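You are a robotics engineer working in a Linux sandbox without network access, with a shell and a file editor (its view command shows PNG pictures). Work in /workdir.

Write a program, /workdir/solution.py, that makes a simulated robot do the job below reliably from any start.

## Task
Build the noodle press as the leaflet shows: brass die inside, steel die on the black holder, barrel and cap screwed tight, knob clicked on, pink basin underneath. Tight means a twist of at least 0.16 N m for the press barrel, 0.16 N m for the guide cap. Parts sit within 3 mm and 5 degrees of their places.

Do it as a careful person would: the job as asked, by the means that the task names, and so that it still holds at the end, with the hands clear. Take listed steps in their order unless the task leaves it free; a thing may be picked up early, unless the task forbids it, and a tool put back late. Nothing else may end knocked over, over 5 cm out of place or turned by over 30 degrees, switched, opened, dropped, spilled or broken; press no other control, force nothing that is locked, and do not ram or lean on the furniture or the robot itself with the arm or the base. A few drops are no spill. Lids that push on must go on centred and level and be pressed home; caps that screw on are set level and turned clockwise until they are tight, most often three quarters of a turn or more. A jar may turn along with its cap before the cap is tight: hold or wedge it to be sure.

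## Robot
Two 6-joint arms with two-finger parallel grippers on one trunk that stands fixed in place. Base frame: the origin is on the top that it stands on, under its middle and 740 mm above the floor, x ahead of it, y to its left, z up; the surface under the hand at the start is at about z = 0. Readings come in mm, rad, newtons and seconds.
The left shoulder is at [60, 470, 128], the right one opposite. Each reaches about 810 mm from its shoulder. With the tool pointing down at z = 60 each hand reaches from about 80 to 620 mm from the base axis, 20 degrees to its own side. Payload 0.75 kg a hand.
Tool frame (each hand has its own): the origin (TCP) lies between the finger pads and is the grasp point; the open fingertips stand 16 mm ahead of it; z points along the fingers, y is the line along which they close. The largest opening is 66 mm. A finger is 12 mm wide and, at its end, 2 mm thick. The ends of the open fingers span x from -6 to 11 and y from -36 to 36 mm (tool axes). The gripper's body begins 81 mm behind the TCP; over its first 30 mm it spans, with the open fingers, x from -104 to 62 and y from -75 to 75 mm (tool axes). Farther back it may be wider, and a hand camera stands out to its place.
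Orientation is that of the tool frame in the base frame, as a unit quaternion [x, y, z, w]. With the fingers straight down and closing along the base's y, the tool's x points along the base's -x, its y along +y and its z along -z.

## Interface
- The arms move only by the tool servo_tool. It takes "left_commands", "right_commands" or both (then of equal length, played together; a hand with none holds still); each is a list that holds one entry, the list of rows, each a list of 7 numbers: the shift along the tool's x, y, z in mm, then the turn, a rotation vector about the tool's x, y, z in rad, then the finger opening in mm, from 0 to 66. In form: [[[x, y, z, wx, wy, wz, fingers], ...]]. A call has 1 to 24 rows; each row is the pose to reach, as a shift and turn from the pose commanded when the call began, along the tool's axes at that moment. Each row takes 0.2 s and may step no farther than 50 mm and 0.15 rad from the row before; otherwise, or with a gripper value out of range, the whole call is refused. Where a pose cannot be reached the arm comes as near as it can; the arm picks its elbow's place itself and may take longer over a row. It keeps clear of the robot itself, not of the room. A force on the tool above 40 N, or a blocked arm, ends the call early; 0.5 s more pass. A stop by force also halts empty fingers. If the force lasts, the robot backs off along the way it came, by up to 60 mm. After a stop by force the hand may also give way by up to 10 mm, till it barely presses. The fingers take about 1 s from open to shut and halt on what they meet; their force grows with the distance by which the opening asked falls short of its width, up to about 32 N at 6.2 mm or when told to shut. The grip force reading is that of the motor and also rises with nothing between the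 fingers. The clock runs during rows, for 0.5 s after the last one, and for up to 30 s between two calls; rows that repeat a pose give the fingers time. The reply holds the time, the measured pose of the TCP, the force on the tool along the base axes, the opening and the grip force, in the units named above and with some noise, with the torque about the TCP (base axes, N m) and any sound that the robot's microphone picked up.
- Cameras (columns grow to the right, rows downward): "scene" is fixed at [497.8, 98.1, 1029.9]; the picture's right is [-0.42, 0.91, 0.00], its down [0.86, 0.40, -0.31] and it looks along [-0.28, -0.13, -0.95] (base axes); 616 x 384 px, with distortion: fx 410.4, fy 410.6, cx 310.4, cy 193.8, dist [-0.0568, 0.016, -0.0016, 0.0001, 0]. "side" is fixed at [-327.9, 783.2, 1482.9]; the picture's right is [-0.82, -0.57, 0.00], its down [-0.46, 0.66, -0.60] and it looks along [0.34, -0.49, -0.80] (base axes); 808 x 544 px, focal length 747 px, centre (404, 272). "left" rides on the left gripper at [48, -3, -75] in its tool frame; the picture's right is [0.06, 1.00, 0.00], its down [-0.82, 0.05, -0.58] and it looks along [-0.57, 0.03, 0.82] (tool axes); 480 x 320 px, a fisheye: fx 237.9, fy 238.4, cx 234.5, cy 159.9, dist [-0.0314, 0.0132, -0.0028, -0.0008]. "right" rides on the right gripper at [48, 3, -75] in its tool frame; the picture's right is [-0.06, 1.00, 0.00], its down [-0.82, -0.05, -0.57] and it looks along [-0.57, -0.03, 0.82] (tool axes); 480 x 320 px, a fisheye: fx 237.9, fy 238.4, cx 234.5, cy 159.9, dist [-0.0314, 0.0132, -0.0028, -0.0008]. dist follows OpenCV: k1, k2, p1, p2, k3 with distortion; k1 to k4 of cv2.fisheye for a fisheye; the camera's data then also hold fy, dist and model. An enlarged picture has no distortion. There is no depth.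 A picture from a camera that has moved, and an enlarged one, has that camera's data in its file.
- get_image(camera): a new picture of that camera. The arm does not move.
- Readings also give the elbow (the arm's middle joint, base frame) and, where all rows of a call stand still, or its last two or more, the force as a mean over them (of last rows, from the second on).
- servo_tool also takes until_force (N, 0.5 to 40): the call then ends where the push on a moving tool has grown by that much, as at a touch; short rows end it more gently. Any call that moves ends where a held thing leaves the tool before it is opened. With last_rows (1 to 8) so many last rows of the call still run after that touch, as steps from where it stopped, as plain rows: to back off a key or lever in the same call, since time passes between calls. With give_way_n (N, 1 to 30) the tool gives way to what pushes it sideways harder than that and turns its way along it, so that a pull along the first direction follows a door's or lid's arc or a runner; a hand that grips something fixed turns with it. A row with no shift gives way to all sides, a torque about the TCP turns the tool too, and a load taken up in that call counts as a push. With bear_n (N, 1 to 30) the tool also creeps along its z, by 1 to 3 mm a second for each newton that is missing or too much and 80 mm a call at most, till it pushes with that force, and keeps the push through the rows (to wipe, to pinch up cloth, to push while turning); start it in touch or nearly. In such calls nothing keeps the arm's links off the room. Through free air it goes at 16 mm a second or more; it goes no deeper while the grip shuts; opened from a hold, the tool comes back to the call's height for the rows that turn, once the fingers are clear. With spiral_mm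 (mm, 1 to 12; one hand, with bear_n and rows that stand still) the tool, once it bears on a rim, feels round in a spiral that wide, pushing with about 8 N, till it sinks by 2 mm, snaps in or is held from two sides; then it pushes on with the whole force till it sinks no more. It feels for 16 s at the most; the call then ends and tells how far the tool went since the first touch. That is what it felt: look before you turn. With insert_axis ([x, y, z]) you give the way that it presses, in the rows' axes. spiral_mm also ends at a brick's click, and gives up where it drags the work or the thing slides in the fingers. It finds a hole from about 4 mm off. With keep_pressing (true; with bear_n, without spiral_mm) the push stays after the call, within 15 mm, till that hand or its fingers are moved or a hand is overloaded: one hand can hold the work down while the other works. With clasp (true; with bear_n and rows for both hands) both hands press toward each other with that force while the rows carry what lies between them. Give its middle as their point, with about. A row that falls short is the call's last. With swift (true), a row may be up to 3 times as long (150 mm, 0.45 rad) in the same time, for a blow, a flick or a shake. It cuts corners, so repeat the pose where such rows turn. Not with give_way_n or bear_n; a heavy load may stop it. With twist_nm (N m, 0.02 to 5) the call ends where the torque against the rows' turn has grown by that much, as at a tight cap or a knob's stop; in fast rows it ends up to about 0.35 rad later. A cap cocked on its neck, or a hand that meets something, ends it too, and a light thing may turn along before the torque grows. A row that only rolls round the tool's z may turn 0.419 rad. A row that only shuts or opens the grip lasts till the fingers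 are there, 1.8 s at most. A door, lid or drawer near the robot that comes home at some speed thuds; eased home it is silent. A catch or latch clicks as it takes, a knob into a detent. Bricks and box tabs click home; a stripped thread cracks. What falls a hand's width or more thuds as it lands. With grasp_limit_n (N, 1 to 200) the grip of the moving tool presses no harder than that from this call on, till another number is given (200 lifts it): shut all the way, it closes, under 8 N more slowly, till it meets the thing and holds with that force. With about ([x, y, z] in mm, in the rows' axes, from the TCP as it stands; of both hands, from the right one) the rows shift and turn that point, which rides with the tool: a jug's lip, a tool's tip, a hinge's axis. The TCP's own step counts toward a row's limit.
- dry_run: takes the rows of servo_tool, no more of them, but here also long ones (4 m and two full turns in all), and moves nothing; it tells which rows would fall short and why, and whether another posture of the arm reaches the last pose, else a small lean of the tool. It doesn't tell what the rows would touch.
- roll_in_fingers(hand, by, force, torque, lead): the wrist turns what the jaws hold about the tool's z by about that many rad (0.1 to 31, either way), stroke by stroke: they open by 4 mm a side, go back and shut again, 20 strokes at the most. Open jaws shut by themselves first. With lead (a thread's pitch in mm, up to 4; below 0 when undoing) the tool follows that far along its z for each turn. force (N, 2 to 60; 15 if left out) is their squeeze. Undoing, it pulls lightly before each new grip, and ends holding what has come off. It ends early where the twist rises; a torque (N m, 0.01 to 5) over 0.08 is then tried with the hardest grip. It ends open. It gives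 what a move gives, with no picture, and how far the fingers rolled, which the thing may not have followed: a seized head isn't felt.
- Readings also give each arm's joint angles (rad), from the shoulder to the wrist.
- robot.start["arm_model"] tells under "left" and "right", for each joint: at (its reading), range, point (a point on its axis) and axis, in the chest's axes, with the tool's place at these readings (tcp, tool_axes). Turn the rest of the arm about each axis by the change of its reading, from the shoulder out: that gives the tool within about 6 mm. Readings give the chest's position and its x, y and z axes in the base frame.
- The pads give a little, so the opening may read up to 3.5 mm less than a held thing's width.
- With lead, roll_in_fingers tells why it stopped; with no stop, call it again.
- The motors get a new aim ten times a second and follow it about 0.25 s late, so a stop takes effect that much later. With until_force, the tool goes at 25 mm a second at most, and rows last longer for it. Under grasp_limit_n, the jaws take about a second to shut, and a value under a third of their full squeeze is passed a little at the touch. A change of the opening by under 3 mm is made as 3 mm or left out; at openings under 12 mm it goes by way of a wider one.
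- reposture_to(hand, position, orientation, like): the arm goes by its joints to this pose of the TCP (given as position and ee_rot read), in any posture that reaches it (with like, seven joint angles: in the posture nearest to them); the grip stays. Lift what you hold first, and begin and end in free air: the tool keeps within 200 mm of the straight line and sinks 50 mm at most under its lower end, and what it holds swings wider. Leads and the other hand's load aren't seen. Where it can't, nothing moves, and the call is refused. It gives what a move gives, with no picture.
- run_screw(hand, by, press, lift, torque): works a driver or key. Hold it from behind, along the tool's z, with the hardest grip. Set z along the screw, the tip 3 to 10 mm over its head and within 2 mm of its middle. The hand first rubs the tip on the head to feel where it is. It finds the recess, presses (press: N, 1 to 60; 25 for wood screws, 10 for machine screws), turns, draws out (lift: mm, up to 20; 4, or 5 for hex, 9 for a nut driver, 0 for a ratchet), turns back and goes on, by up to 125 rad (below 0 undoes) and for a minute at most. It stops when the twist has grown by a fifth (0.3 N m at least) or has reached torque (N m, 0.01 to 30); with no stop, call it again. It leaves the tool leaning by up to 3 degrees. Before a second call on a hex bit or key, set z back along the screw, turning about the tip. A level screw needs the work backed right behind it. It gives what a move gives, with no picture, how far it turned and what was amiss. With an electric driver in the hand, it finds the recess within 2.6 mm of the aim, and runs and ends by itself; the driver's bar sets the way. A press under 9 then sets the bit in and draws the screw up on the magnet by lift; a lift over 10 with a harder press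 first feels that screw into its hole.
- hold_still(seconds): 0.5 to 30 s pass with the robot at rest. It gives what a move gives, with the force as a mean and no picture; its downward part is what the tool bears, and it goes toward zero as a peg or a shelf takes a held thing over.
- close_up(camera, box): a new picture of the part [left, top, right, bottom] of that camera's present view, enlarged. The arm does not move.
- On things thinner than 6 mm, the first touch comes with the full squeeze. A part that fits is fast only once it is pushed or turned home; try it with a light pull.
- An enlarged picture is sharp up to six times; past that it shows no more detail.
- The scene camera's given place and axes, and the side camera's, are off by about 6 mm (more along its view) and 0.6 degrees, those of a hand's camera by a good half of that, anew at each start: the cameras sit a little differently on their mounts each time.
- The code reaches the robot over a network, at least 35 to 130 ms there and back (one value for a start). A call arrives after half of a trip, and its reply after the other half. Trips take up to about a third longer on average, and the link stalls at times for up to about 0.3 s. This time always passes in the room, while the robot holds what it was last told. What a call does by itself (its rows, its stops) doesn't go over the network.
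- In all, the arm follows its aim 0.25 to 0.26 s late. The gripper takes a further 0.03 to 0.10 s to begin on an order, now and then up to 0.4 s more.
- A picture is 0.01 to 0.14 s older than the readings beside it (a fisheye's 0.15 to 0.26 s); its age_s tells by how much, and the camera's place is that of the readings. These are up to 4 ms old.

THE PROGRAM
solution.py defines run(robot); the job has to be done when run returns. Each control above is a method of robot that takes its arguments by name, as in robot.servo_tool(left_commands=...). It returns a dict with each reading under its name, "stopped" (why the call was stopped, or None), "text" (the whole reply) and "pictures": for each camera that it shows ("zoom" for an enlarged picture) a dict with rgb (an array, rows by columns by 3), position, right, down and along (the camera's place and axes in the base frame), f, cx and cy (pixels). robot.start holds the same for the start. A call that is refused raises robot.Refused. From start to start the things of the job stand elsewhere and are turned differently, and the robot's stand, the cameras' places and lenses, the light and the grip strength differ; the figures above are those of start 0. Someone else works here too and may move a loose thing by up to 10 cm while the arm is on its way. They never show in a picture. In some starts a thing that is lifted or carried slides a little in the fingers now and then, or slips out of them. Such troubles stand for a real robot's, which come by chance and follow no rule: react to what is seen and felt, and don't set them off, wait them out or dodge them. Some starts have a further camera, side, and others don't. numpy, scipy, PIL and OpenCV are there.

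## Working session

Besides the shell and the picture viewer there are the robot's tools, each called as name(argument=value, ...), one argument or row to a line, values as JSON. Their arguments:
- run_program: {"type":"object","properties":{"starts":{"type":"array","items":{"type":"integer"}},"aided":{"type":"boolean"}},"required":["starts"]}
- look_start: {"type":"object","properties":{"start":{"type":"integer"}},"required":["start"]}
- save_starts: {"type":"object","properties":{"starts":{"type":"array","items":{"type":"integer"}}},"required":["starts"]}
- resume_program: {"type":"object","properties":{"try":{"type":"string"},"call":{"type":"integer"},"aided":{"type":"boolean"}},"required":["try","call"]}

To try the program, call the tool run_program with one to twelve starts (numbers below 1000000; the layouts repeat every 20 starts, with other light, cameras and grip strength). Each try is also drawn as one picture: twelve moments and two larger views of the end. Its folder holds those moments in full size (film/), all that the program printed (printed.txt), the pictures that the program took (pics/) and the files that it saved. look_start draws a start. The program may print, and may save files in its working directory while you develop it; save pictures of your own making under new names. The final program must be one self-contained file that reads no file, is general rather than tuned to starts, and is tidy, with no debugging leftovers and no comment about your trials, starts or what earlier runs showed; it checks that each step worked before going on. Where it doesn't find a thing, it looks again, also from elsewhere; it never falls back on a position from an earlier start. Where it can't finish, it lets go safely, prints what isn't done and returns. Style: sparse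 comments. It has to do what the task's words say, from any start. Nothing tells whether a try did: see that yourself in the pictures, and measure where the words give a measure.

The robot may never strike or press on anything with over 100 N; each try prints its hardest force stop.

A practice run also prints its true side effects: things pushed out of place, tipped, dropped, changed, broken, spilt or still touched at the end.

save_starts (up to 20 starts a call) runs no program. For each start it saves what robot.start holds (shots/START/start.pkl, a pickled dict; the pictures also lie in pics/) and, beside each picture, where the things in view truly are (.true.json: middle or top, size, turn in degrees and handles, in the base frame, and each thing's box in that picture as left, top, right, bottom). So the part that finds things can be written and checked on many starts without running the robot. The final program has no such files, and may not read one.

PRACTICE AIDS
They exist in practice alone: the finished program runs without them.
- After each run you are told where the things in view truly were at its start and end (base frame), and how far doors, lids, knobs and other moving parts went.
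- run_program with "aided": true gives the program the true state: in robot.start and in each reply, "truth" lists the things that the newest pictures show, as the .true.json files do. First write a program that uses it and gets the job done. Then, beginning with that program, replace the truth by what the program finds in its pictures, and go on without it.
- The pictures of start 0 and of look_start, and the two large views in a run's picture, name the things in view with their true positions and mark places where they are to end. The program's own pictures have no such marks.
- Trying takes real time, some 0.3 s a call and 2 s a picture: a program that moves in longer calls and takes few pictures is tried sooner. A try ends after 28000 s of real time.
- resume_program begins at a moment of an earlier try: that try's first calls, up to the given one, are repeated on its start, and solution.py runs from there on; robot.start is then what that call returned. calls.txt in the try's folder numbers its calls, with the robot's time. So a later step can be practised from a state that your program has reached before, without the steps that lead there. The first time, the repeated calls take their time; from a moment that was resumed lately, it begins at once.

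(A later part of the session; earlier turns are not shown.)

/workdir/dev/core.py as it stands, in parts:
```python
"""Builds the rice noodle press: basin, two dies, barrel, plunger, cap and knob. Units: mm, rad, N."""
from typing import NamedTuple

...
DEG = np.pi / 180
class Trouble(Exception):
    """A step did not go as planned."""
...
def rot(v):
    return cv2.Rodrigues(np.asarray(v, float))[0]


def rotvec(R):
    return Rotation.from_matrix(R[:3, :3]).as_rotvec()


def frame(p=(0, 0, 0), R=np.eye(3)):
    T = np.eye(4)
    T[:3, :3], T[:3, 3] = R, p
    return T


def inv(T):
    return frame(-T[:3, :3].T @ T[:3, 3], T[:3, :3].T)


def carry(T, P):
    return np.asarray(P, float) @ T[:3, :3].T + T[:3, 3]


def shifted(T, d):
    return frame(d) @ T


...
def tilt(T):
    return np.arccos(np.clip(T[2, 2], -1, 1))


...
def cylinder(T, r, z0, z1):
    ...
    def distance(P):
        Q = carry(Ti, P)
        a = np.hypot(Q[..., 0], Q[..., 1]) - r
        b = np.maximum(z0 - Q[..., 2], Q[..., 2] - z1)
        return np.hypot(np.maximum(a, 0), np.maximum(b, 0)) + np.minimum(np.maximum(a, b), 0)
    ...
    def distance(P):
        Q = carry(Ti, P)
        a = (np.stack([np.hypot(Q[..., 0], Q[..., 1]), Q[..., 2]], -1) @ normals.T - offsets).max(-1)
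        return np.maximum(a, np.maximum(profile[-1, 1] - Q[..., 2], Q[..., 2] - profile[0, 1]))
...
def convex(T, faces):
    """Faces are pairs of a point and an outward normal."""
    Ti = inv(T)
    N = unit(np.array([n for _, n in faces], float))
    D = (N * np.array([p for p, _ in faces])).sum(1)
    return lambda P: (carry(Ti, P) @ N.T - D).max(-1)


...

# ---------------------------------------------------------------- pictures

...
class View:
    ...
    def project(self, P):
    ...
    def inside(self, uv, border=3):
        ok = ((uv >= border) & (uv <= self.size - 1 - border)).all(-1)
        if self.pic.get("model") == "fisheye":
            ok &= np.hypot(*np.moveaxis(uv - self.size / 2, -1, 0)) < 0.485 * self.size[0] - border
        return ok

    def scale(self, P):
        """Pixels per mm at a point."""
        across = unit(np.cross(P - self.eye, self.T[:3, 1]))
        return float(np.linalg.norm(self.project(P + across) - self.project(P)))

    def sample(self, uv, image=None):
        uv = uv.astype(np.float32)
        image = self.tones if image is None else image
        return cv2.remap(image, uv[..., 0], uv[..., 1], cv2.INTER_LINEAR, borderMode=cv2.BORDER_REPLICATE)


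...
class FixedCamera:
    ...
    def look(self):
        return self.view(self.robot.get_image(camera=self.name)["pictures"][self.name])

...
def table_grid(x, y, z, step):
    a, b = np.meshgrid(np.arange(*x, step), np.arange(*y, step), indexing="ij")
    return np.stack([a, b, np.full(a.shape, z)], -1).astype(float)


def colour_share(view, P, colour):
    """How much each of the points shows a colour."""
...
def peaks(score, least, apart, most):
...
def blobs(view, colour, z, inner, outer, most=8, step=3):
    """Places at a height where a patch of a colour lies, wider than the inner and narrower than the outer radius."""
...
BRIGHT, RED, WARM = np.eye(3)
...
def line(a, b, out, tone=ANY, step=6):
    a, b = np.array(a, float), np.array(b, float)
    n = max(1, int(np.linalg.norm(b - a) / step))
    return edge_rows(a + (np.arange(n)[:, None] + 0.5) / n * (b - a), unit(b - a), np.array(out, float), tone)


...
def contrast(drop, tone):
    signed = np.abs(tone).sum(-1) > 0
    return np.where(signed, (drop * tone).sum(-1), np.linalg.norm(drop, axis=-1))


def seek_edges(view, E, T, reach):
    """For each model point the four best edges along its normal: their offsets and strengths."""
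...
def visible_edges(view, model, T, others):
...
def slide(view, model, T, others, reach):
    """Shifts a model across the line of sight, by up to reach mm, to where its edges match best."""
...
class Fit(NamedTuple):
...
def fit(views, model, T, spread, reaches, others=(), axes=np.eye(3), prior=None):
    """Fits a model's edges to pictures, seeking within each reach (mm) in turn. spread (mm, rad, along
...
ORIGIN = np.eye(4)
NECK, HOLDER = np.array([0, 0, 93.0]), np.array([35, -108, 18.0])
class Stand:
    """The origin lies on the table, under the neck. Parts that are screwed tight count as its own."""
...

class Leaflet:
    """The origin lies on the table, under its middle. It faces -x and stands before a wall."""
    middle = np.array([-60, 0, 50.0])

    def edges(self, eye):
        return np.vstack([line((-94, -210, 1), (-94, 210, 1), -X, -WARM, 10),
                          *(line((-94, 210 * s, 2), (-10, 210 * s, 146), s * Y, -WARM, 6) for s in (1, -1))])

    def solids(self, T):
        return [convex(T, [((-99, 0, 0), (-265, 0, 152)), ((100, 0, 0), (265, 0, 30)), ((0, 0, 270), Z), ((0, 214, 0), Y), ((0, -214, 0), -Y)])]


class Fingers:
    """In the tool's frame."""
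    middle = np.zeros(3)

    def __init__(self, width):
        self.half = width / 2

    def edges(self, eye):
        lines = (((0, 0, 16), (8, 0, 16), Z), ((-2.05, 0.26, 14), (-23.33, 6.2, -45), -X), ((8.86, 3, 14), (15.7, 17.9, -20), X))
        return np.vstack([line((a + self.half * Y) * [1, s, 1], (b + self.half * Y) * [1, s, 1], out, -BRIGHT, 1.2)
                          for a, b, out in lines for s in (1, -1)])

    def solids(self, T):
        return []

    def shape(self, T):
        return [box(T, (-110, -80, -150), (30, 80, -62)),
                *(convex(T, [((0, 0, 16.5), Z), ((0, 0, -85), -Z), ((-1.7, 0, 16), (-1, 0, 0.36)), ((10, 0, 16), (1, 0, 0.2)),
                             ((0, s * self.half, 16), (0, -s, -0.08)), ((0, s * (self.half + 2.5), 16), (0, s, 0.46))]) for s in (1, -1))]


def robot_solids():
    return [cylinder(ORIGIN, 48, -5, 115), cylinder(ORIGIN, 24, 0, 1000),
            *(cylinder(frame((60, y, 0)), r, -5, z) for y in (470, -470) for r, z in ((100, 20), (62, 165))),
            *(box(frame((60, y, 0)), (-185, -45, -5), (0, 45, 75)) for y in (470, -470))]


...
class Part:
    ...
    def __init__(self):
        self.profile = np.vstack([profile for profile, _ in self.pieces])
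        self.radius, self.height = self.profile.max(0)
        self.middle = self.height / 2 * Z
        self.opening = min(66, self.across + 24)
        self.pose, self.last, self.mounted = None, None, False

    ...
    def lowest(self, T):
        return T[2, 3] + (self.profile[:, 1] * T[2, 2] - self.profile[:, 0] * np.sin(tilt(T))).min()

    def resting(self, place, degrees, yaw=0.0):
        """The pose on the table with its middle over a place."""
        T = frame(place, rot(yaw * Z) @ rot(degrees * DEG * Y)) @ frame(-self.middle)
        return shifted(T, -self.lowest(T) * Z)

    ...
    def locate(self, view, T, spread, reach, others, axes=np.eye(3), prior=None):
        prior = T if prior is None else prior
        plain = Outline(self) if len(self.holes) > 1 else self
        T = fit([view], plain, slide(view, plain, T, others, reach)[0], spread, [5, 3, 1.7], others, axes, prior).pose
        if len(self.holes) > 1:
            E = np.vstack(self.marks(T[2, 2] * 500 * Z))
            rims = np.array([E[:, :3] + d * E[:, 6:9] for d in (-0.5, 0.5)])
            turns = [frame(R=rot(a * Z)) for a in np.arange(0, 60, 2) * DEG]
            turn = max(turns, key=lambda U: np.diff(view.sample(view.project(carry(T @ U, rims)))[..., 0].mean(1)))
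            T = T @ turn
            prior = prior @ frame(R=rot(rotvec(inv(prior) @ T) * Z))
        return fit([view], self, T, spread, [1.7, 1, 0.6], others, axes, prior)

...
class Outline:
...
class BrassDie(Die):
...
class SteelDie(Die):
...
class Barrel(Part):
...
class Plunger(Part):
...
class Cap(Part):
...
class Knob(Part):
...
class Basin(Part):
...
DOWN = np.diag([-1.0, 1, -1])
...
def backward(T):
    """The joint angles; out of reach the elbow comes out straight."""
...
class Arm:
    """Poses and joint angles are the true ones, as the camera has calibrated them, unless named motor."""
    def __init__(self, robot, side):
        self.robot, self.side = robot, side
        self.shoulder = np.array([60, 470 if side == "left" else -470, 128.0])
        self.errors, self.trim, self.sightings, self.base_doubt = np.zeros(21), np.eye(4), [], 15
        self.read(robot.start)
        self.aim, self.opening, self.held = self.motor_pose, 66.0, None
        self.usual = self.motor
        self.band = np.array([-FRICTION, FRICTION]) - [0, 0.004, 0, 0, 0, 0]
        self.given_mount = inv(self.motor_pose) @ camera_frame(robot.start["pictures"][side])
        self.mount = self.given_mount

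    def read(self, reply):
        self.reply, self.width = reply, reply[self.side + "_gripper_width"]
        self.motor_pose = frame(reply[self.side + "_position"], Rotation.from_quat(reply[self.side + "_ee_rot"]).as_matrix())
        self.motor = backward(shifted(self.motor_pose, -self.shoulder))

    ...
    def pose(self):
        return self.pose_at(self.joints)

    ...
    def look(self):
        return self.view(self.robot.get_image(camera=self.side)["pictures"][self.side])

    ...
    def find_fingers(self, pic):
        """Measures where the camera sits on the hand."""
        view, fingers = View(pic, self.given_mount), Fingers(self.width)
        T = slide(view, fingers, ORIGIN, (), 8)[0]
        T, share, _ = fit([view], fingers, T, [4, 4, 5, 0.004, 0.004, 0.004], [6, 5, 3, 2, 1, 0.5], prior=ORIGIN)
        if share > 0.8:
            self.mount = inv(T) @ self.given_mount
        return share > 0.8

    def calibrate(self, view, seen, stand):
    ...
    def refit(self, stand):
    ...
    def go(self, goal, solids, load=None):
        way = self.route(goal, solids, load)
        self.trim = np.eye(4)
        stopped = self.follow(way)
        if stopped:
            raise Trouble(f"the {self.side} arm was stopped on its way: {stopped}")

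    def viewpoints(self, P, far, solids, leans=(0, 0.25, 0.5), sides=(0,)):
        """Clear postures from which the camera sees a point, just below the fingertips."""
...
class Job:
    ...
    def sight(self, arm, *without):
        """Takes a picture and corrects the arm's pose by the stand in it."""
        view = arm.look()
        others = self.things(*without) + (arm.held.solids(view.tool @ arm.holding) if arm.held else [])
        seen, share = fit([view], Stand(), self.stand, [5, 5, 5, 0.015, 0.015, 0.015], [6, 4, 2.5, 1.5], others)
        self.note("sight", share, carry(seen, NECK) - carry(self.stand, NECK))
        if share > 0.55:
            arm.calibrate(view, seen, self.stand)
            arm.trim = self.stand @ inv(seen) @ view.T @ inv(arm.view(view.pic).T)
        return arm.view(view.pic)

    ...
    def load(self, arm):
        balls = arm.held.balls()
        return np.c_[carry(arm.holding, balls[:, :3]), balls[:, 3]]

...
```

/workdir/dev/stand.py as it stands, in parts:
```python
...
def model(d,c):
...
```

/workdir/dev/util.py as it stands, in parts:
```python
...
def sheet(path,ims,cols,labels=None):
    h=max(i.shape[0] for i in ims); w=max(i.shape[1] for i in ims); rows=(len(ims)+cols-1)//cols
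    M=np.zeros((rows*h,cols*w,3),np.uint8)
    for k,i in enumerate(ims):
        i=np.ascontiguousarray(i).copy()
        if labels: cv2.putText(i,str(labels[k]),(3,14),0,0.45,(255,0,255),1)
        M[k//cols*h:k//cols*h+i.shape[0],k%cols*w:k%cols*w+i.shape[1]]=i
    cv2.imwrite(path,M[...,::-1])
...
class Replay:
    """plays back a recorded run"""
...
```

View /workdir/start0/pics/000_side.png

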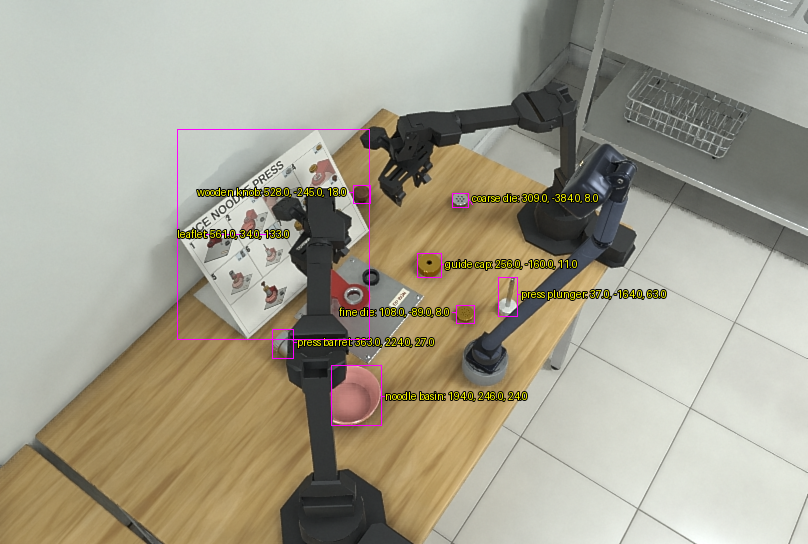

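```bash
cd /workdir && mkdir -p old && mv src/e_job.py old/e_job_v1.py && mv dev/stub.py old/stub_v1.py && python - <<'EOF'
import re
p='src/c_models.py'; s=open(p).read()
a=s.index('class Leaflet:'); b=s.index('class Fingers:')
s=s[:a]+'''class Leaflet:
    """The origin lies on the table, under its middle. It faces -x and stands before a wall."""
    middle = np.array([-60, 0, 50.0])

    def edges(self, eye):
        return np.vstack([line((-94, -210, 1), (-94, 210, 1), -X, -WARM, 10),
                          *(line((-94, 210 * s, 2), (-10, 210 * s, 146), s * Y, -WARM, 6) for s in (1, -1))])

    def solids(self, T, half=214):
        return [convex(T, [((-99, 0, 0), (-265, 0, 152)), ((100, 0, 0), (265, 0, 30)), ((0, 0, 270), Z), ((0, half, 0), Y), ((0, -half, 0), -Y)]),
                convex(frame(T[:3, 3]), [((100, 0, 0), -X)])]


'''+s[b:]
open(p,'w').write(s)
p='src/d_arm.py'; s=open(p).read()
s=s.replace('''        self.aim, self.opening, self.held = self.motor_pose, 66.0, None
        self.usual = self.motor
''','''        self.aim, self.opening, self.held, self.holding = self.motor_pose, 66.0, None, None
        self.usual = self.motor
        self.park = backward(frame((240, -0.04 * self.shoulder[1], 172), DOWN))
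''')
s=s.replace('''        self.mount = self.given_mount

''','''        self.mount, self.knows_fingers = self.given_mount, False

''',1)
s=s.replace('''        if share > 0.8:
            self.mount = inv(T) @ self.given_mount
        return share > 0.8
''','''        note("fingers", self.side, share, T[:3, 3])
        if share > 0.8:
            self.mount, self.knows_fingers = inv(T) @ self.given_mount, True
''')
open(p,'w').write(s)
EOF
cat > src/e_bench.py <<'EOF'


# ---------------------------------------------------------------- the bench

def red_rings(view):
    P = table_grid((40, 560), (-260, 260), 84, 2)
    x, y = np.mgrid[-46:47:2, -46:47:2]
    r = np.hypot(x, y)
    band = (r > 24) & (r < 36)
    kernel = (1.0 * band - (r < 20) - ((r > 39) & (r < 45) & (x < 20))) / band.sum()
    return [P[i] for i in peaks(cv2.filter2D(colour_share(view, P, "red"), -1, kernel), 0.25, 20, 3)]


def best_fit(fits):
    return max(fits, key=lambda seen: seen.share, default=Fit(ORIGIN, 0.0, None))


class Bench:
    """What stands where, and how that is found out."""

    def __init__(self, robot):
        self.arms = Arm(robot, "right"), Arm(robot, "left")
        self.cameras = [FixedCamera(robot, name) for name in ("scene", "side") if name in robot.start["pictures"]]
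        self.parts = Basin(), SteelDie(), BrassDie(), Barrel(), Plunger(), Cap(), Knob()
        self.model, self.stand = Stand(), None
        self.backdrop = Leaflet().solids(frame(400 * X), 2000)

    def other(self, arm):
        return self.arms[arm is self.arms[0]]

    def missing(self):
        return [part for part in self.parts if part.pose is None and all(arm.held is not part for arm in self.arms)]

    def fixtures(self, *without):
        stand = [] if self.stand is None else self.model.solids(self.stand)
        mounted = [solid for part in self.parts if part.mounted and part not in without for solid in part.solids(part.pose)]
        return [table, *robot_solids(), *self.backdrop, *stand, *mounted]

    def loose(self, *without):
        return [solid for part in self.parts if part.pose is not None and not part.mounted and part not in without
                for solid in part.solids(part.pose)]

    def solids(self, arm, *without):
        """All that an arm must keep clear of, with the room that missing parts may take."""
        unsure = [cylinder(ORIGIN, 2000, 0, 130) if part.last is None else cylinder(frame(part.last * [1, 1, 0]), 170, 0, max(part.height, 60))
                  for part in self.missing()]
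        return [*self.fixtures(*without), *self.loose(*without), *unsure, self.other(arm).solid()]

    def screens(self, view, *without):
        """What may hide a part in a view."""
        held = view.camera.held if view.tool is not None else None
        return [*self.fixtures(*without)[1:], *self.loose(*without),
                *(held.solids(view.tool @ view.camera.holding) if held and held not in without else [])]

    def park(self, *arms):
        for arm in arms or self.arms:
            if np.abs(arm.joints - arm.park).max() > 0.15:
                arm.go(arm.park, self.solids(arm))

    # --- the stand

    def survey(self):
        for arm in self.arms:
            arm.go(arm.park, self.solids(arm))
            arm.find_fingers(arm.look().pic)
        for view in self.overviews([np.array([x, 0, 50]) for x in (300, 200, 400)]):
            seen = self.see_stand(view)
            if seen.share > 0.6:
                break
        else:
            raise Trouble("the stand is not in sight")
        self.stand = frame(seen.pose[:3, 3] * [1, 1, 0])
        self.backdrop = Leaflet().solids(shifted(self.stand, 215 * X), 2000)
        pics = [(arm, pic) for arm in self.arms for pic in self.calibrate(arm)]
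        self.stand = shifted(self.stand, -np.mean([arm.errors[12:15] for arm in self.arms], 0) * [1, 1, 0])
        for arm in self.arms:
            arm.base_doubt = 3
            arm.refit(self.stand)
            note("errors", arm.side, arm.errors[:6] / DEG, arm.errors[12:18])
        note("stand", self.stand[:3, 3])
        for camera in self.cameras:
            seen = self.see_stand(camera.look())
            if seen.share > 0.6:
                camera.correction = self.stand @ inv(seen.pose)
        self.see_leaflet([arm.view(pic) for arm, pic in pics] + [camera.look() for camera in self.cameras])
        for arm in self.arms:
            arm.view(arm.look().pic)

    def see_stand(self, view):
        fits = []
        for place in red_rings(view):
            T = frame(place * [1, 1, 0])
            if view.tool is None:
                zoom = view.camera.zoom(view, carry(T, Stand.middle), 170)
                fits.append(fit([zoom], self.model, T, [10, 10, 6, 0.008, 0.008, 0.02], [10, 6, 4, 2.5]))
            else:
                fits.append(fit([view], self.model, T, [20, 20, 15, 0.06, 0.06, 0.06], [16, 12, 8, 5, 3, 2]))
            note("see stand", fits[-1].share, fits[-1].pose[:3, 3], rotvec(fits[-1].pose) / DEG, show=(zoom if view.tool is None else view, self.model, fits[-1].pose, ()))
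            if fits[-1].share > 0.7:
                break
        return best_fit(fits)

    def calibrate(self, arm):
        """Looks at the stand from postures that differ as much as may be."""
        self.park(self.other(arm))
        done, pics = [], []
        for far in (330, 290, 250, 220, 220, 220, 260, 300, 240):
            postures = arm.viewpoints(carry(self.stand, Stand.middle), far, self.solids(arm), sides=(-0.25, 0, 0.25) if done else (0,))
            postures = postures[np.abs(postures[:, 5]) < 1.6]
            if not len(postures) or len(arm.sightings) >= 6:
                continue
            apart = np.linalg.norm((postures[:, None] - done) * [3, 2, 2, 1.5, 1.5, 0.7], axis=2).min(1) if done else -np.abs(postures[:, 5])
            done.append(postures[apart.argmax()])
            arm.go(done[-1], self.solids(arm))
            view = arm.look()
            if not arm.knows_fingers:
                arm.find_fingers(view.pic)
            seen = self.see_stand(view)
            if seen.share > 0.6:
                arm.calibrate(view, seen, self.stand)
            pics.append(view.pic)
        self.park(arm)
        if len(arm.sightings) < 3:
            raise Trouble(f"the {arm.side} hand's camera doesn't make out the stand")
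        return pics

    def see_leaflet(self, views):
        E = Leaflet().edges(None)
        poses = np.array([self.stand @ frame((x, y, 0), rot(yaw * DEG * Z))
                          for x in range(200, 310, 4) for y in range(-140, 170, 6) for yaw in range(-10, 11, 2)])
        inner, outer = (np.swapaxes(poses[:, :3, :3] @ (E[:, :3] + d * E[:, 6:9]).T, 1, 2) + poses[:, None, :3, 3] for d in (-4, 4))
        score = 0
        for view in views:
            a, b = view.project(inner), view.project(outer)
            score += (np.tanh(contrast(view.sample(a) - view.sample(b), E[:, 9:]) / 0.2) * view.inside(a) * view.inside(b)).mean(1) / len(views)
        note("leaflet", score.max(), poses[score.argmax()][:3, 3], rotvec(poses[score.argmax()])[2] / DEG)
        if score.max() > 0.12:
            self.backdrop = Leaflet().solids(poses[score.argmax()], 220)

    def sight(self, arm):
        """Takes a picture and corrects the arm's pose by the stand in it."""
        view = arm.look()
        others = [solid for part in self.parts if part.pose is not None and part not in self.model.fixed for solid in part.solids(part.pose)]
        others += arm.held.solids(view.tool @ arm.holding) if arm.held else []
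        seen = fit([view], self.model, self.stand, [4, 4, 4, 0.012, 0.012, 0.012], [6, 4, 2.5, 1.5], others)
        note("sight", seen.share, carry(seen.pose, NECK) - carry(self.stand, NECK), rotvec(seen.pose) / DEG, show=(view, self.model, seen.pose, others))
        if seen.share > 0.5:
            arm.calibrate(view, seen, self.stand)
        return arm.view(view.pic)

    # --- the parts

    def overviews(self, places):
        """Pictures from the fixed cameras, then from a hand over each place."""
        self.park()
        for camera in self.cameras:
            yield camera.look()
        for place in places:
            for arm in sorted(self.arms, key=lambda arm: np.linalg.norm(arm.shoulder - place)):
                postures = arm.viewpoints(place, 290, self.solids(arm), leans=(-0.25, 0, 0.25))
                if len(postures):
                    self.park(self.other(arm))
                    arm.go(postures[np.abs(postures[:, 3:] - [0, 1.2, 0]).sum(1).argmin()], self.solids(arm))
                    yield arm.look()
                    break

    def find(self, *views):
        """Finds the missing parts, in the given views if it can."""
        sweep = [np.array([x, y, 0]) for x, y in ((130, -170), (330, -250), (130, 170), (330, 250), (500, -300), (500, 300), (120, 0),
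                                                  (0, -230), (0, 230), (300, -450), (300, 450), (300, 0))]
        places = [part.last * [1, 1, 0] for part in self.missing() if part.last is not None] + sweep
        for view in chain(views, self.overviews(places)):
            for part in sorted(self.missing(), key=lambda part: -part.height * part.radius):
                self.spot(view, part)
            if not self.missing():
                return
        raise Trouble("not found: " + ", ".join(part.name for part in self.missing()))

    def spot(self, view, part):
        others, fits = self.screens(view, part), []
        for place in blobs(view, part.colour, *part.patch):
            if distance(others, place) > 3 and best_fit(fits).share < 0.85:
                zoom = view.camera.zoom(view, place, part.size + 30)
                fits.append(self.recognise(zoom, part, place, others))
        seen = best_fit(fits)
        if seen.share > 0.7:
            part.pose = self.grounded(part, seen.pose)

    def recognise(self, view, part, place, others):
        """The best fit among the ways in which a part may rest near a place."""
        fits = []
        for degrees in part.tilts:
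            guesses = [self.grounded(part, part.resting(place, degrees, yaw)) for yaw in np.arange(0, 360 if degrees % 180 else 1, 15) * DEG]
            T, _ = max((slide(view, Outline(part), T, others, 22) for T in guesses), key=lambda result: result[1])
            sight = carry(T, part.middle) - view.eye
            T = shifted(T, sight * (guesses[0][2, 3] - T[2, 3]) / sight[2])
            seen = part.locate(view, T, [6, 6, 1.5 if view.tool is None else 4, 0.015, 0.015, 0.15], 0, others)
            fits.append(seen._replace(share=seen.share * min(1, 0.5 + self.colour_match(view, part, seen.pose))))
            note("recognise", part.name, degrees, seen.share, self.colour_match(view, part, seen.pose), carry(seen.pose, part.middle), show=(view, part, seen.pose, others))
            if fits[-1].share > 0.88:
                break
        return best_fit(fits)

    def colour_match(self, view, part, T):
        return 1.0

    def grounded(self, part, T):
        """The pose, lowered onto the table or the stand's plate if it is near that."""
        floor = 4 * (self.model.solids(self.stand)[0](carry(T, part.middle) * [1, 1, 0] + Z) < 0)
        return shifted(T, (floor - part.lowest(T)) * Z) if abs(part.lowest(T) - floor) < 7 else T
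EOF
python - <<'EOF'
p='/workdir/src/a_geom.py'; s=open(p).read()
s=s.replace('from typing import NamedTuple','from itertools import chain\nfrom typing import NamedTuple')
open(p,'w').write(s)
p='/workdir/src/c_parts.py'; s=open(p).read()
s=s.replace('''        self.middle = self.height / 2 * Z
''','''        self.middle, self.size = self.height / 2 * Z, max(1.2 * self.radius, 0.6 * self.height)
''')
s=s.replace('''        T = fit([view], plain, slide(view, plain, T, others, reach)[0], spread, [5, 3, 1.7], others, axes, prior).pose
''','''        T = slide(view, plain, T, others, reach)[0] if reach else T
        T = fit([view], plain, T, spread, [5, 3, 1.7], others, axes, prior).pose
''')
open(p,'w').write(s)
EOF
cat > dev/hooks.py <<'EOF'

import pickle, time
np.set_printoptions(suppress=True, linewidth=200, precision=2)
NAMES = dict(zip(("basin", "steel die", "brass die", "barrel", "plunger", "cap", "knob"), ("noodle basin", "coarse die", "fine die", "press barrel", "press plunger", "guide cap", "wooden knob")))
DEV = {}
def dev_overlay(view, model, T, others=()):
    E = visible_edges(view, model, T, others); im = view.rgb.copy()
    if len(E):
        sc = view.scale(carry(T, model.middle)); P, uv, n, off, f = seek_edges(view, E, T, max(2, .8 * sc))
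        for u, g, ok in zip(uv, off, f): cv2.circle(im, tuple(int(round(x * 8)) for x in u), 8, (0, 255, 0) if ((ok > 0) & (abs(g) < max(.9, .3 * sc))).any() else (0, 80, 255), -1, cv2.LINE_AA, 3)
    return im[::-1, ::-1] if view.tool is not None else im
def note(*a, show=None):
    n = len(DEV["robot"].log) - 1
    if "log" not in DEV: DEV["log"] = open("log.txt", "w"); DEV["k"] = 0
    txt = " ".join(f"{x:.2f}" if isinstance(x, (float, np.floating)) else str(x) for x in a)
    if show is not None:
        DEV["k"] += 1; cv2.imwrite(f"o{DEV['k']:04d}.jpg", dev_overlay(*show)[..., ::-1], [1, 80]); txt += f" #{DEV['k']}"
    print(n, txt, file=DEV["log"], flush=True)
def said(r): return " / ".join(l for l in r["text"].split("\n") if not l.startswith(("t:", "left_", "right_", "chest", "left joints", "right joints")))[:400]
def truth(*names):
    for t in DEV["robot"].get_image(camera="scene").get("truth", []):
        if any(n in t["name"] for n in names): note("TRUTH", {k: v for k, v in t.items() if k not in ("size", "box")})
class Recorder:
    def __init__(s, robot):
        s.robot, s.start, s.Refused = robot, robot.start, robot.Refused
        s.log = [("start", {}, s.strip(robot.start))]
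    def strip(s, r): return {**r, "pictures": {k: {a: b for a, b in p.items() if a != "rgb"} for k, p in r.get("pictures", {}).items()}}
    def __getattr__(s, name):
        def call(**kw):
            try: r = getattr(s.robot, name)(**kw)
            except s.Refused as e:
                s.log.append((name, kw, str(e))); raise
            s.log.append((name, kw, s.strip(r)))
            if name == "servo_tool" and said(r).strip(" /"): note("  >>", r["stopped"], said(r))
            return r
        return call
_run = run
def run(robot):
    r = DEV["robot"] = Recorder(robot); t = time.process_time()
    try: _run(r)
    except Exception as e:
        import traceback
        print("CRASH", repr(e)[:300], [f"{f.name}:{f.lineno}" for f in traceback.extract_tb(e.__traceback__)][-5:])
    finally:
        note("END cpu", time.process_time() - t)
        pickle.dump(r.log, open("calls.pkl", "wb"))
EOF
cat > dev/x4.py <<'EOF'

def run(robot):
    b = Bench(robot); b.survey()
    try: b.find()
    except Trouble as e: print(e)
    T = {t["name"]: t for t in robot.start.get("truth", [])}
    for p in b.parts:
        if p.pose is not None and NAMES[p.name] in T: note("ERR", p.name, carry(p.pose, p.middle) - T[NAMES[p.name]]["centre"], tilt(p.pose) / DEG)
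    if "leaflet" in T: note("ERR leaflet", T["leaflet"]["centre"], T["leaflet"]["yaw"] + 90)
EOF
cat > dev/build.sh <<'EOF'
#!/bin/sh
# build.sh [extra dev files]: concatenates src into solution.py, with the dev hooks
cd /workdir; (cat src/*.py; echo; echo "def note(*a, **k): pass") > dev/core.py; cat src/*.py "$@" dev/hooks.py > solution.py
EOF
dev/build.sh dev/x4.py && python -c "import solution"
```

```text
(no output)
```

run_program(
  starts=[40,41],
  aided=true,
)

```text
start 40: the program ran to its end; ended at 293 s after 134 calls; force stops 0; side effects: none; picture: runs/026_start40/film.png
truly, at the start (base frame, mm): noodle basin middle [194.0, 246.0, 24.0], turned -32.0 degrees; fine die middle [108.0, -89.0, 8.0], turned -36.0 degrees; coarse die middle [309.0, -384.0, 8.0], turned 93.0 degrees; press plunger middle [37.0, -164.0, 63.0], turned 88.0 degrees; press barrel middle [363.0, 224.0, 27.0], turned 172.0 degrees; guide cap middle [256.0, -160.0, 11.0], turned 75.0 degrees; wooden knob middle [528.0, -245.0, 18.0], turned 95.0 degrees; leaflet middle [561.0, 34.0, 133.0], turned -95.0 degrees
truly, at the end (base frame, mm): noodle basin middle [194.0, 246.0, 24.0], turned -32.0 degrees; fine die middle [108.0, -89.0, 8.0], turned -36.0 degrees; coarse die middle [309.0, -384.0, 8.0], turned 93.0 degrees; press plunger middle [37.0, -164.0, 63.0], turned 88.0 degrees; press barrel middle [363.0, 224.0, 27.0], turned 172.0 degrees; guide cap middle [256.0, -160.0, 11.0], turned 75.0 degrees; wooden knob middle [528.0, -245.0, 18.0], turned 95.0 degrees; leaflet middle [561.0, 34.0, 133.0], turned -95.0 degrees

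start 41: the program ran to its end; ended at 141 s after 86 calls; force stops 0; side effects: none; picture: runs/026_start41/film.png
truly, at the start (base frame, mm): noodle basin middle [68.0, 272.0, 24.0], turned -120.0 degrees; fine die middle [98.0, -94.0, 8.0], turned 2.0 degrees; coarse die middle [17.0, -91.0, 8.0], turned 76.0 degrees; press plunger middle [0.0, -189.0, 63.0], turned -154.0 degrees; press barrel middle [255.0, 270.0, 27.0], turned -169.0 degrees; guide cap middle [349.0, -258.0, 11.0], turned -105.0 degrees; wooden knob middle [227.0, -138.0, 18.0], turned 18.0 degrees; leaflet middle [431.0, 60.0, 133.0], turned -90.0 degrees
truly, at the end (base frame, mm): noodle basin middle [68.0, 272.0, 24.0], turned -120.0 degrees; fine die middle [98.0, -94.0, 8.0], turned 2.0 degrees; coarse die middle [17.0, -91.0, 8.0], turned 76.0 degrees; press plunger middle [0.0, -189.0, 63.0], turned -154.0 degrees; press barrel middle [255.0, 270.0, 27.0], turned -169.0 degrees; guide cap middle [349.0, -258.0, 11.0], turned -105.0 degrees; wooden knob middle [227.0, -138.0, 18.0], turned 18.0 degrees; leaflet middle [431.0, 60.0, 133.0], turned -90.0 degrees
```

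```bash
cd /workdir && cat runs/026_start40/log.txt | cut -c1-130 | head -120
```

```text
2 fingers right 1.00 [ 0.38  0.97 -1.66]
4 fingers left 0.99 [ 6.55 -2.31 -3.7 ]
6 see stand 1.00 [333.27  59.26  10.82] [-0.03 -0.56  0.24] #1
8 see stand 0.98 [297.55  60.01   3.29] [0.62 4.04 1.54] #2
10 see stand 0.18 [384.34  -6.99  -0.88] [ 0.1  -1.39 -0.58] #3
10 see stand 0.76 [337.13  58.43  -1.2 ] [ 1.22 -0.97 -0.93] #4
12 see stand 0.93 [333.75  61.22   1.98] [0.39 0.28 0.34] #5
14 see stand 0.88 [333.8   62.39   2.8 ] [ 0.1  -0.22  0.21] #6
16 see stand 0.17 [380.25  -3.06   0.58] [-1.02 -1.87 -0.43] #7
16 see stand 0.19 [387.65  52.3    5.13] [-4.28  1.87 -0.89] #8
18 see stand 0.88 [332.28  60.14   0.22] [0.47 0.21 0.09] #9
22 see stand 0.95 [301.86  42.36   5.13] [-3.05  2.03 -0.5 ] #10
24 see stand 0.87 [334.27  56.95   1.7 ] [-0.11 -0.4  -0.1 ] #11
26 see stand 0.88 [330.51  60.77  -1.08] [ 0.1  -0.12 -0.04] #12
29 see stand 0.95 [331.85  60.23  -1.  ] [-0.31  0.42 -0.04] #13
32 see stand 0.85 [333.    57.87  -0.28] [-0.49  0.04 -0.11] #14
35 see stand 1.00 [333.07  58.97   0.2 ] [-0.08  0.16  0.05] #15
36 errors right [ 1.28  1.1  -0.98 -3.94 -0.91  2.12] [-1.43  1.53  0.2   0.34  0.47  0.01]
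36 errors left [-0.09  0.64 -0.43  3.35  1.32  0.5 ] [ 3.18 -2.56  0.29  1.24  0.36 -0.22]
36 stand [321.34  62.87   0.  ]
38 see stand 1.00 [333.27  59.26  10.83] [-0.03 -0.56  0.25] #16
40 see stand 0.31 [319.99  54.59  -1.78] [0.04 0.22 0.2 ] #17
42 leaflet 0.37 [561.34  36.87   0.  ] -4.00
46 recognise basin 0 1.00 1.00 [198.24 248.74  21.78] #18
47 recognise plunger 0 0.27 1.00 [ 314.16 -381.89   62.42] #19
47 recognise plunger 98 0.17 1.00 [ 305.97 -393.35   13.75] #20
48 recognise plunger 0 0.29 1.00 [325.83  47.63  66.49] #21
48 recognise plunger 98 0.00 1.00 [343.68  64.53  17.78] #22
49 recognise plunger 0 0.94 1.00 [  40.93 -161.2    62.9 ] #23
50 recognise barrel 93 0.51 1.00 [365.84 217.56  26.85] #24
50 recognise barrel 0 0.27 1.00 [385.66 223.95  42.55] #25
50 recognise barrel 180 0.21 1.00 [363.31 241.62  42.51] #26
51 recognise barrel 93 0.26 1.00 [ 316.   -403.71   26.91] #27
51 recognise barrel 0 0.21 1.00 [ 309.95 -383.31   42.24] #28
51 recognise barrel 180 0.20 1.00 [ 320.9  -363.27   42.37] #29
52 recognise barrel 93 0.16 1.00 [  45.82 -188.01   26.98] #30
52 recognise barrel 0 0.15 1.00 [  42.69 -164.18   42.57] #31
52 recognise barrel 180 0.19 1.00 [  66.57 -149.02   42.39] #32
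53 recognise barrel 93 0.33 1.00 [106.93 669.12  27.02] #33
53 recognise barrel 0 0.14 1.00 [106.34 648.28  42.5 ] #34
53 recognise barrel 180 0.12 1.00 [111.62 654.27  42.5 ] #35
54 recognise barrel 93 0.22 1.00 [266.26 529.32  26.87] #36
54 recognise barrel 0 0.20 1.00 [262.85 526.91  42.44] #37
54 recognise barrel 180 0.19 1.00 [272.61 507.11  42.52] #38
55 recognise barrel 93 0.09 1.00 [372.31 111.15  30.94] #39
55 recognise barrel 0 0.21 1.00 [412.34 122.32  46.38] #40
55 recognise barrel 180 0.16 1.00 [412.54 119.    46.42] #41
56 recognise barrel 93 0.26 1.00 [251.09 122.09  30.96] #42
56 recognise barrel 0 0.18 1.00 [255.8  122.1   46.56] #43
56 recognise barrel 180 0.11 1.00 [261.75 118.66  46.5 ] #44
57 recognise knob 0 0.68 1.00 [ 532.07 -241.43   17.78] #45
57 recognise knob 180 0.45 1.00 [ 534.68 -247.87   17.97] #46
57 recognise knob 90 0.38 1.00 [ 532.53 -242.03   23.05] #47
57 recognise knob 65 0.46 1.00 [ 536.49 -251.01   19.29] #48
58 recognise cap 0 0.69 1.00 [ 260.78 -157.23   11.2 ] #49
58 recognise cap 180 0.67 1.00 [ 260.77 -156.9    11.08] #50
58 recognise cap 90 0.21 1.00 [ 261.76 -153.86   28.48] #51
59 recognise cap 0 0.14 1.00 [123.04 -89.17  10.51] #52
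59 recognise cap 180 0.13 1.00 [123.7  -88.51  10.49] #53
59 recognise cap 90 0.21 1.00 [124.15 -89.47  28.54] #54
60 recognise steel die 0 0.89 1.00 [ 313.67 -382.12    6.87] #55
61 recognise brass die 0 0.88 1.00 [112.83 -86.71   7.05] #56
63 recognise barrel 93 0.13 1.00 [ 311.05 -313.11   26.59] #57
63 recognise barrel 0 0.11 1.00 [ 312.05 -398.79   42.64] #58
63 recognise barrel 180 0.05 1.00 [ 318.59 -397.74   43.14] #59
64 recognise barrel 93 0.66 1.00 [364.96 220.7   27.12] #60
64 recognise barrel 0 0.22 1.00 [352.79 201.3   42.76] #61
64 recognise barrel 180 0.22 1.00 [363.06 195.11  42.73] #62
65 recognise barrel 93 0.21 1.00 [ -25.44 -221.52   27.39] #63
65 recognise barrel 0 0.09 1.00 [ -22.96 -217.19   42.59] #64
65 recognise barrel 180 0.26 1.00 [  -5.57 -241.67   42.7 ] #65
66 recognise barrel 93 0.00 1.00 [ 57.   376.    26.93] #66
66 recognise barrel 0 0.00 1.00 [ 57.  376.   42.5] #67
66 recognise barrel 180 0.00 1.00 [ 57.  376.   42.5] #68
67 recognise barrel 93 0.11 1.00 [ 10.87 259.76  26.97] #69
67 recognise barrel 0 0.10 1.00 [ 12.08 259.4   42.73] #70
67 recognise barrel 180 0.06 1.00 [ -9.84 266.45  42.45] #71
68 recognise barrel 93 0.26 1.00 [120.12 410.7   26.86] #72
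68 recognise barrel 0 0.00 1.00 [108.  409.   42.5] #73
68 recognise barrel 180 0.00 1.00 [108.  409.   42.5] #74
69 recognise barrel 93 0.35 1.00 [   3.4  -317.48   26.83] #75
69 recognise barrel 0 0.13 1.00 [  22.87 -323.81   42.41] #76
69 recognise barrel 180 0.18 1.00 [  17.54 -397.44   42.87] #77
70 recognise barrel 93 0.23 1.00 [-117.25  359.42   26.82] #78
70 recognise barrel 0 0.09 1.00 [-122.11  350.96   42.45] #79
70 recognise barrel 180 0.10 1.00 [-120.17  350.64   42.21] #80
71 recognise cap 0 0.50 1.00 [ 259.04 -163.18   10.98] #81
71 recognise cap 180 0.40 1.00 [ 259.23 -162.92   10.26] #82
71 recognise cap 90 0.26 1.00 [ 253.37 -131.8    28.26] #83
74 recognise barrel 93 0.12 1.00 [  26.78 -156.09   26.86] #84
74 recognise barrel 0 0.18 1.00 [  35.98 -158.92   42.56] #85
74 recognise barrel 180 0.06 1.00 [  29.63 -156.74   42.79] #86
75 recognise barrel 93 0.20 1.00 [147.96 333.85  27.1 ] #87
75 recognise barrel 0 0.26 1.00 [149.88 405.16  42.4 ] #88
75 recognise barrel 180 0.21 1.00 [153.03 401.08  41.89] #89
76 recognise barrel 93 0.22 1.00 [ 31.04 387.78  28.25] #90
76 recognise barrel 0 0.20 1.00 [-19.68 398.63  43.19] #91
76 recognise barrel 180 0.14 1.00 [-22.97 432.8   45.46] #92
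77 recognise barrel 93 0.50 1.00 [145.13 519.76  27.6 ] #93
77 recognise barrel 0 0.26 1.00 [137.75 425.36  43.54] #94
77 recognise barrel 180 0.31 1.00 [142.12 494.25  43.02] #95
78 recognise barrel 93 0.37 1.00 [348.71 214.68  26.68] #96
78 recognise barrel 0 0.23 1.00 [345.77 207.56  40.38] #97
78 recognise barrel 180 0.21 1.00 [349.7  217.64  42.5 ] #98
79 recognise barrel 93 0.56 1.00 [-109.64 -282.08   25.32] #99
79 recognise barrel 0 0.16 1.00 [-108.65 -267.69   40.21] #100
79 recognise barrel 180 0.10 1.00 [-108.7  -271.19   38.74] #101
80 recognise barrel 93 0.21 1.00 [ 467.59 -144.6    25.74] #102
80 recognise barrel 0 0.13 1.00 [ 462.35 -129.45   43.78] #103
80 recognise barrel 180 0.13 1.00 [ 477.65 -131.12   45.26] #104
81 recognise knob 0 0.28 1.00 [180.23 196.74  19.97] #105
81 recognise knob 180 0.19 1.00 [162.34 201.5   17.89] #106
81 recognise knob 90 0.00 1.00 [165.04 222.26  23.  ] #107
81 recognise knob 65 0.00 1.00 [163.34 227.42  21.6 ] #108
82 recognise knob 0 0.40 1.00 [202.04 345.17  16.65] #109
82 recognise knob 180 0.00 1.00 [211.67 347.87  16.72] #110
82 recognise knob 90 0.00 1.00 [218.14 337.21  23.  ] #111
82 recognise knob 65 0.00 1.00 [219.49 337.73  19.39] #112
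83 recognise knob 0 0.57 1.00 [234.69 332.81  16.63] #113
83 recognise knob 180 0.00 1.00 [233.66 339.66  18.  ] #114
```

```bash
cd /workdir && cat > dev/ov.py <<'EOF'
# ov.py RUN width n1 n2 a-b ... : sheet of overlays
from util import *
d=sys.argv[1]; w=int(sys.argv[2]); ns=[]
for a in sys.argv[3:]:
    ns+=list(range(int(a.split('-')[0]),int(a.split('-')[-1])+1))
ims=[cv2.imread(f'{d}/o{n:04d}.jpg')[...,::-1] for n in ns]
sheet('v/a.png',[cv2.resize(i,(w*i.shape[1]//max(i.shape[:2]),w*i.shape[0]//max(i.shape[:2])),interpolation=cv2.INTER_AREA) for i in ims],max(1,min(len(ims),1300//w)),ns)
EOF
python dev/ov.py runs/026_start40 430 24 60 45 49 81 96 17 4 99; tail -12 runs/026_start40/log.txt
```

```text
134 recognise barrel 93 0.00 1.00 [428.52  -3.45  26.93] #225
134 recognise barrel 0 0.00 1.00 [450.  -35.   42.5] #226
134 recognise barrel 180 0.00 1.00 [450.  -35.   42.5] #227
134 ERR basin [ 4.24  2.74 -1.01] 0.28
134 ERR steel die [ 4.67  1.88 -0.37] 0.60
134 ERR brass die [ 4.83  2.29 -0.49] 0.07
134 ERR barrel [0.62 7.24 0.03] 92.79
134 ERR plunger [ 3.93  2.8  -0.41] 0.25
134 ERR cap [ 2.13  1.57 -0.43] 179.85
134 ERR knob [8.8  3.14 0.06] 0.29
134 ERR leaflet [561.0, 34.0, 133.0] -5.00
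134 END cpu 179.77
```

View /workdir/v/a.png

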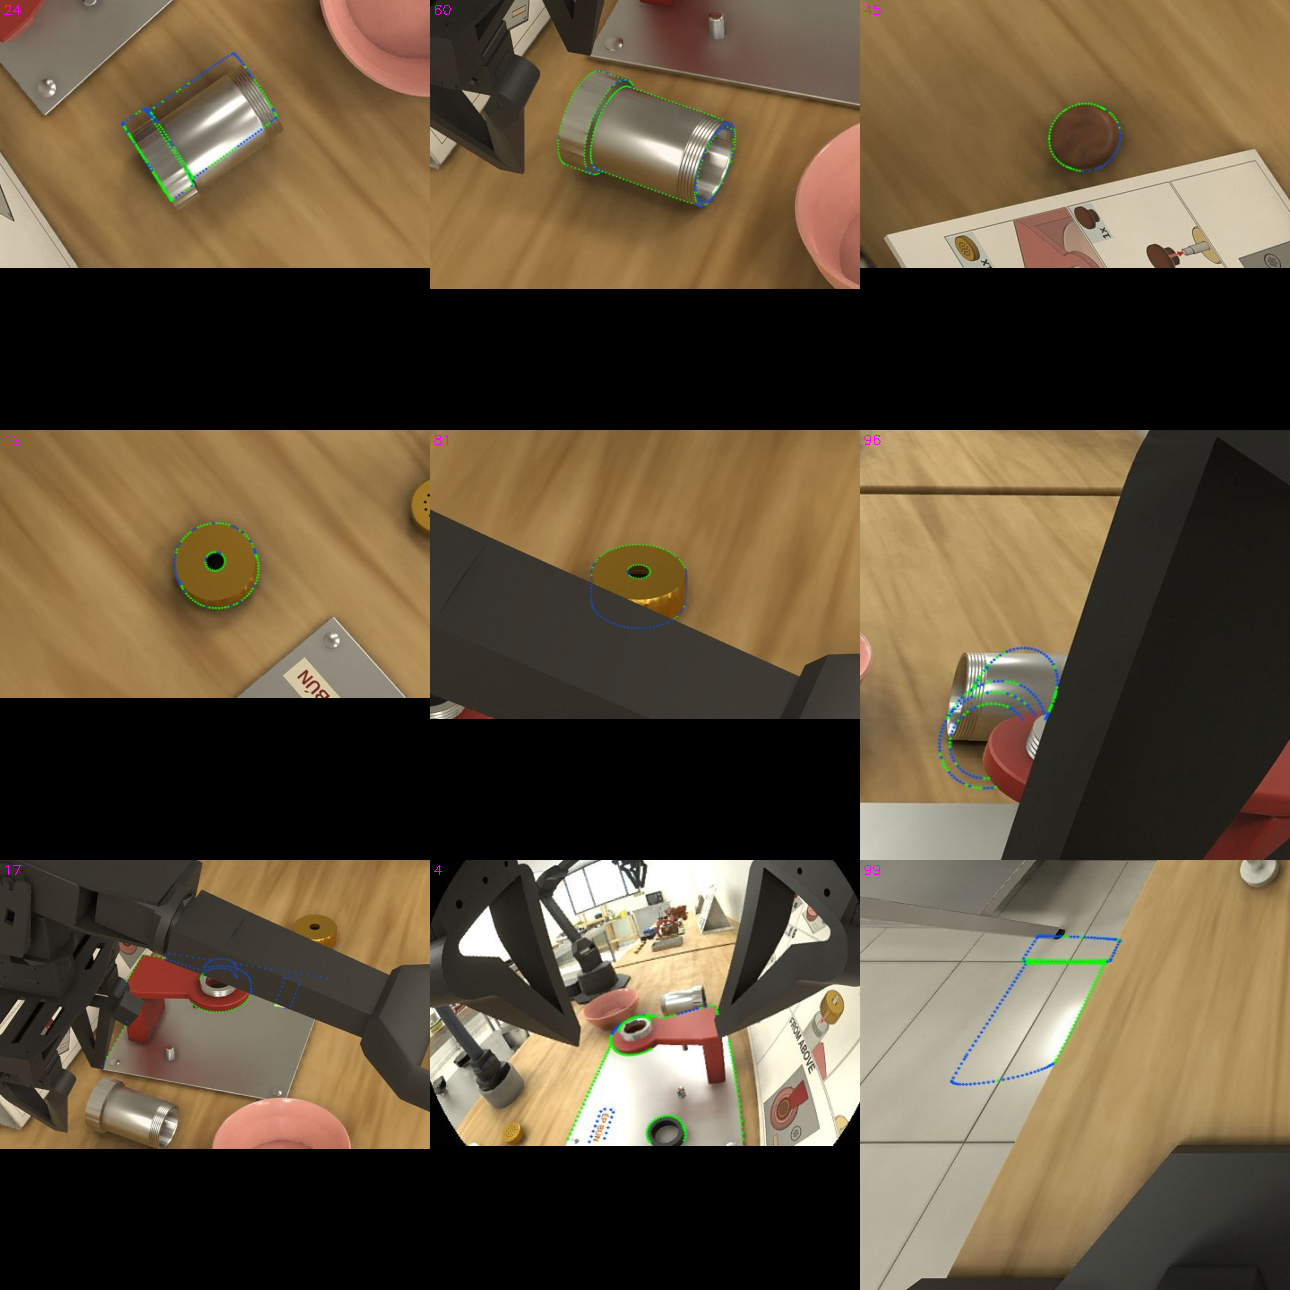

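```bash
cd /workdir && python - <<'EOF'
import sys; sys.path.insert(0,'dev')
from util import *
r=Replay('runs/026_start40'); print(r.start['pictures']['side']['position'], r.start['pictures']['scene']['position'])
for n in range(33,44):
    k,kw,x=r.log[n]; print(n,k,x.get('left_position'),x.get('right_position'))
import pickle
for n in range(20):
    s=pickle.load(open(f'shots/{n}/start.pkl','rb'))['pictures']; print(n,np.round(s['scene']['position']), np.round(s['side']['position']) if 'side' in s else None)
EOF
```

```text
[ -1.8 961.3 871.9] [ 364.7  140.5 1051.2]
33 servo_tool [300.0, 55.8, 177.3] [290.5, -442.1, 300.4]
34 servo_tool [299.8, 56.0, 177.3] [290.5, -442.1, 300.4]
35 get_image None None
36 servo_tool [298.9, 441.1, 301.4] [290.5, -442.1, 300.4]
37 get_image None None
38 close_up None None
39 get_image None None
40 close_up None None
41 get_image None None
42 get_image None None
43 get_image None None
0 [ 498.   98. 1030.] [-328.  783. 1483.]
1 [ -96.  153. 1097.] [-482.  502.  708.]
2 [ -81.   89. 1057.] [-643.  936. 1259.]
3 [-183.  -52. 1424.] [-261. -724. 1155.]
4 [  14.    2. 1102.] [-324. -578.  646.]
5 [-297.  -98. 1085.] [-315.  483.  930.]
6 [ 435.  169. 1039.] [-416. -888. 1435.]
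7 [ -79.  -98. 1044.] [-242.  585.  642.]
8 [ 400.    4. 1422.] [-630. 1323. 1565.]
9 [-326.  115. 1404.] [ -747. -1130.  1150.]
10 [-218.   89. 1041.] [-341. -540.  774.]
11 [-186.    3. 1365.] [-208. -439.  858.]
12 [-144.  -13. 1014.] [-396.  964. 1315.]
13 [ 130.  109. 1079.] [-292.  823.  981.]
14 [ 201.  169. 1432.] [-164.  546.  795.]
15 [ -74.  222. 1393.] [-158.  794. 1104.]
16 [-104.  109. 1049.] [ -533. -1167.  1177.]
17 [-105.   66. 1004.] [-797. 1276. 1521.]
18 [ -90.  295. 1016.] [-675.  740.  838.]
19 [ 182. -406. 1041.] [-535.  731.  829.]
```

```bash
cd /workdir && cat > dev/x5.py <<'EOF'

def run(robot):
    b = Bench(robot); b.survey(); data = []
    T = {t["name"]: t for t in robot.start.get("truth", [])}
    places = [np.array([x, y, 0]) for x, y in ((130, -170), (330, -250), (130, 170), (330, 250), (500, -300))]
    try:
        for view in b.overviews(places):
            wide = len(robot.log) - 1
            for part in b.parts:
                others = b.screens(view, part)
                found = [p for p in blobs(view, part.colour, *part.patch) if distance(others, p) > 3][:3]
                for place in found:
                    z = view.camera.zoom(view, place, part.size + 30)
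                    data.append(dict(wide=wide, wideT=view.T, n=len(robot.log) - 1 if z is not view else wide, part=part.name, place=place, T=z.T, tool=z.tool))
    finally:
        pickle.dump(dict(data=data, stand=b.stand, truth=T), open("data.pkl", "wb"))
EOF
dev/build.sh dev/x5.py
```

```text
(no output)
```

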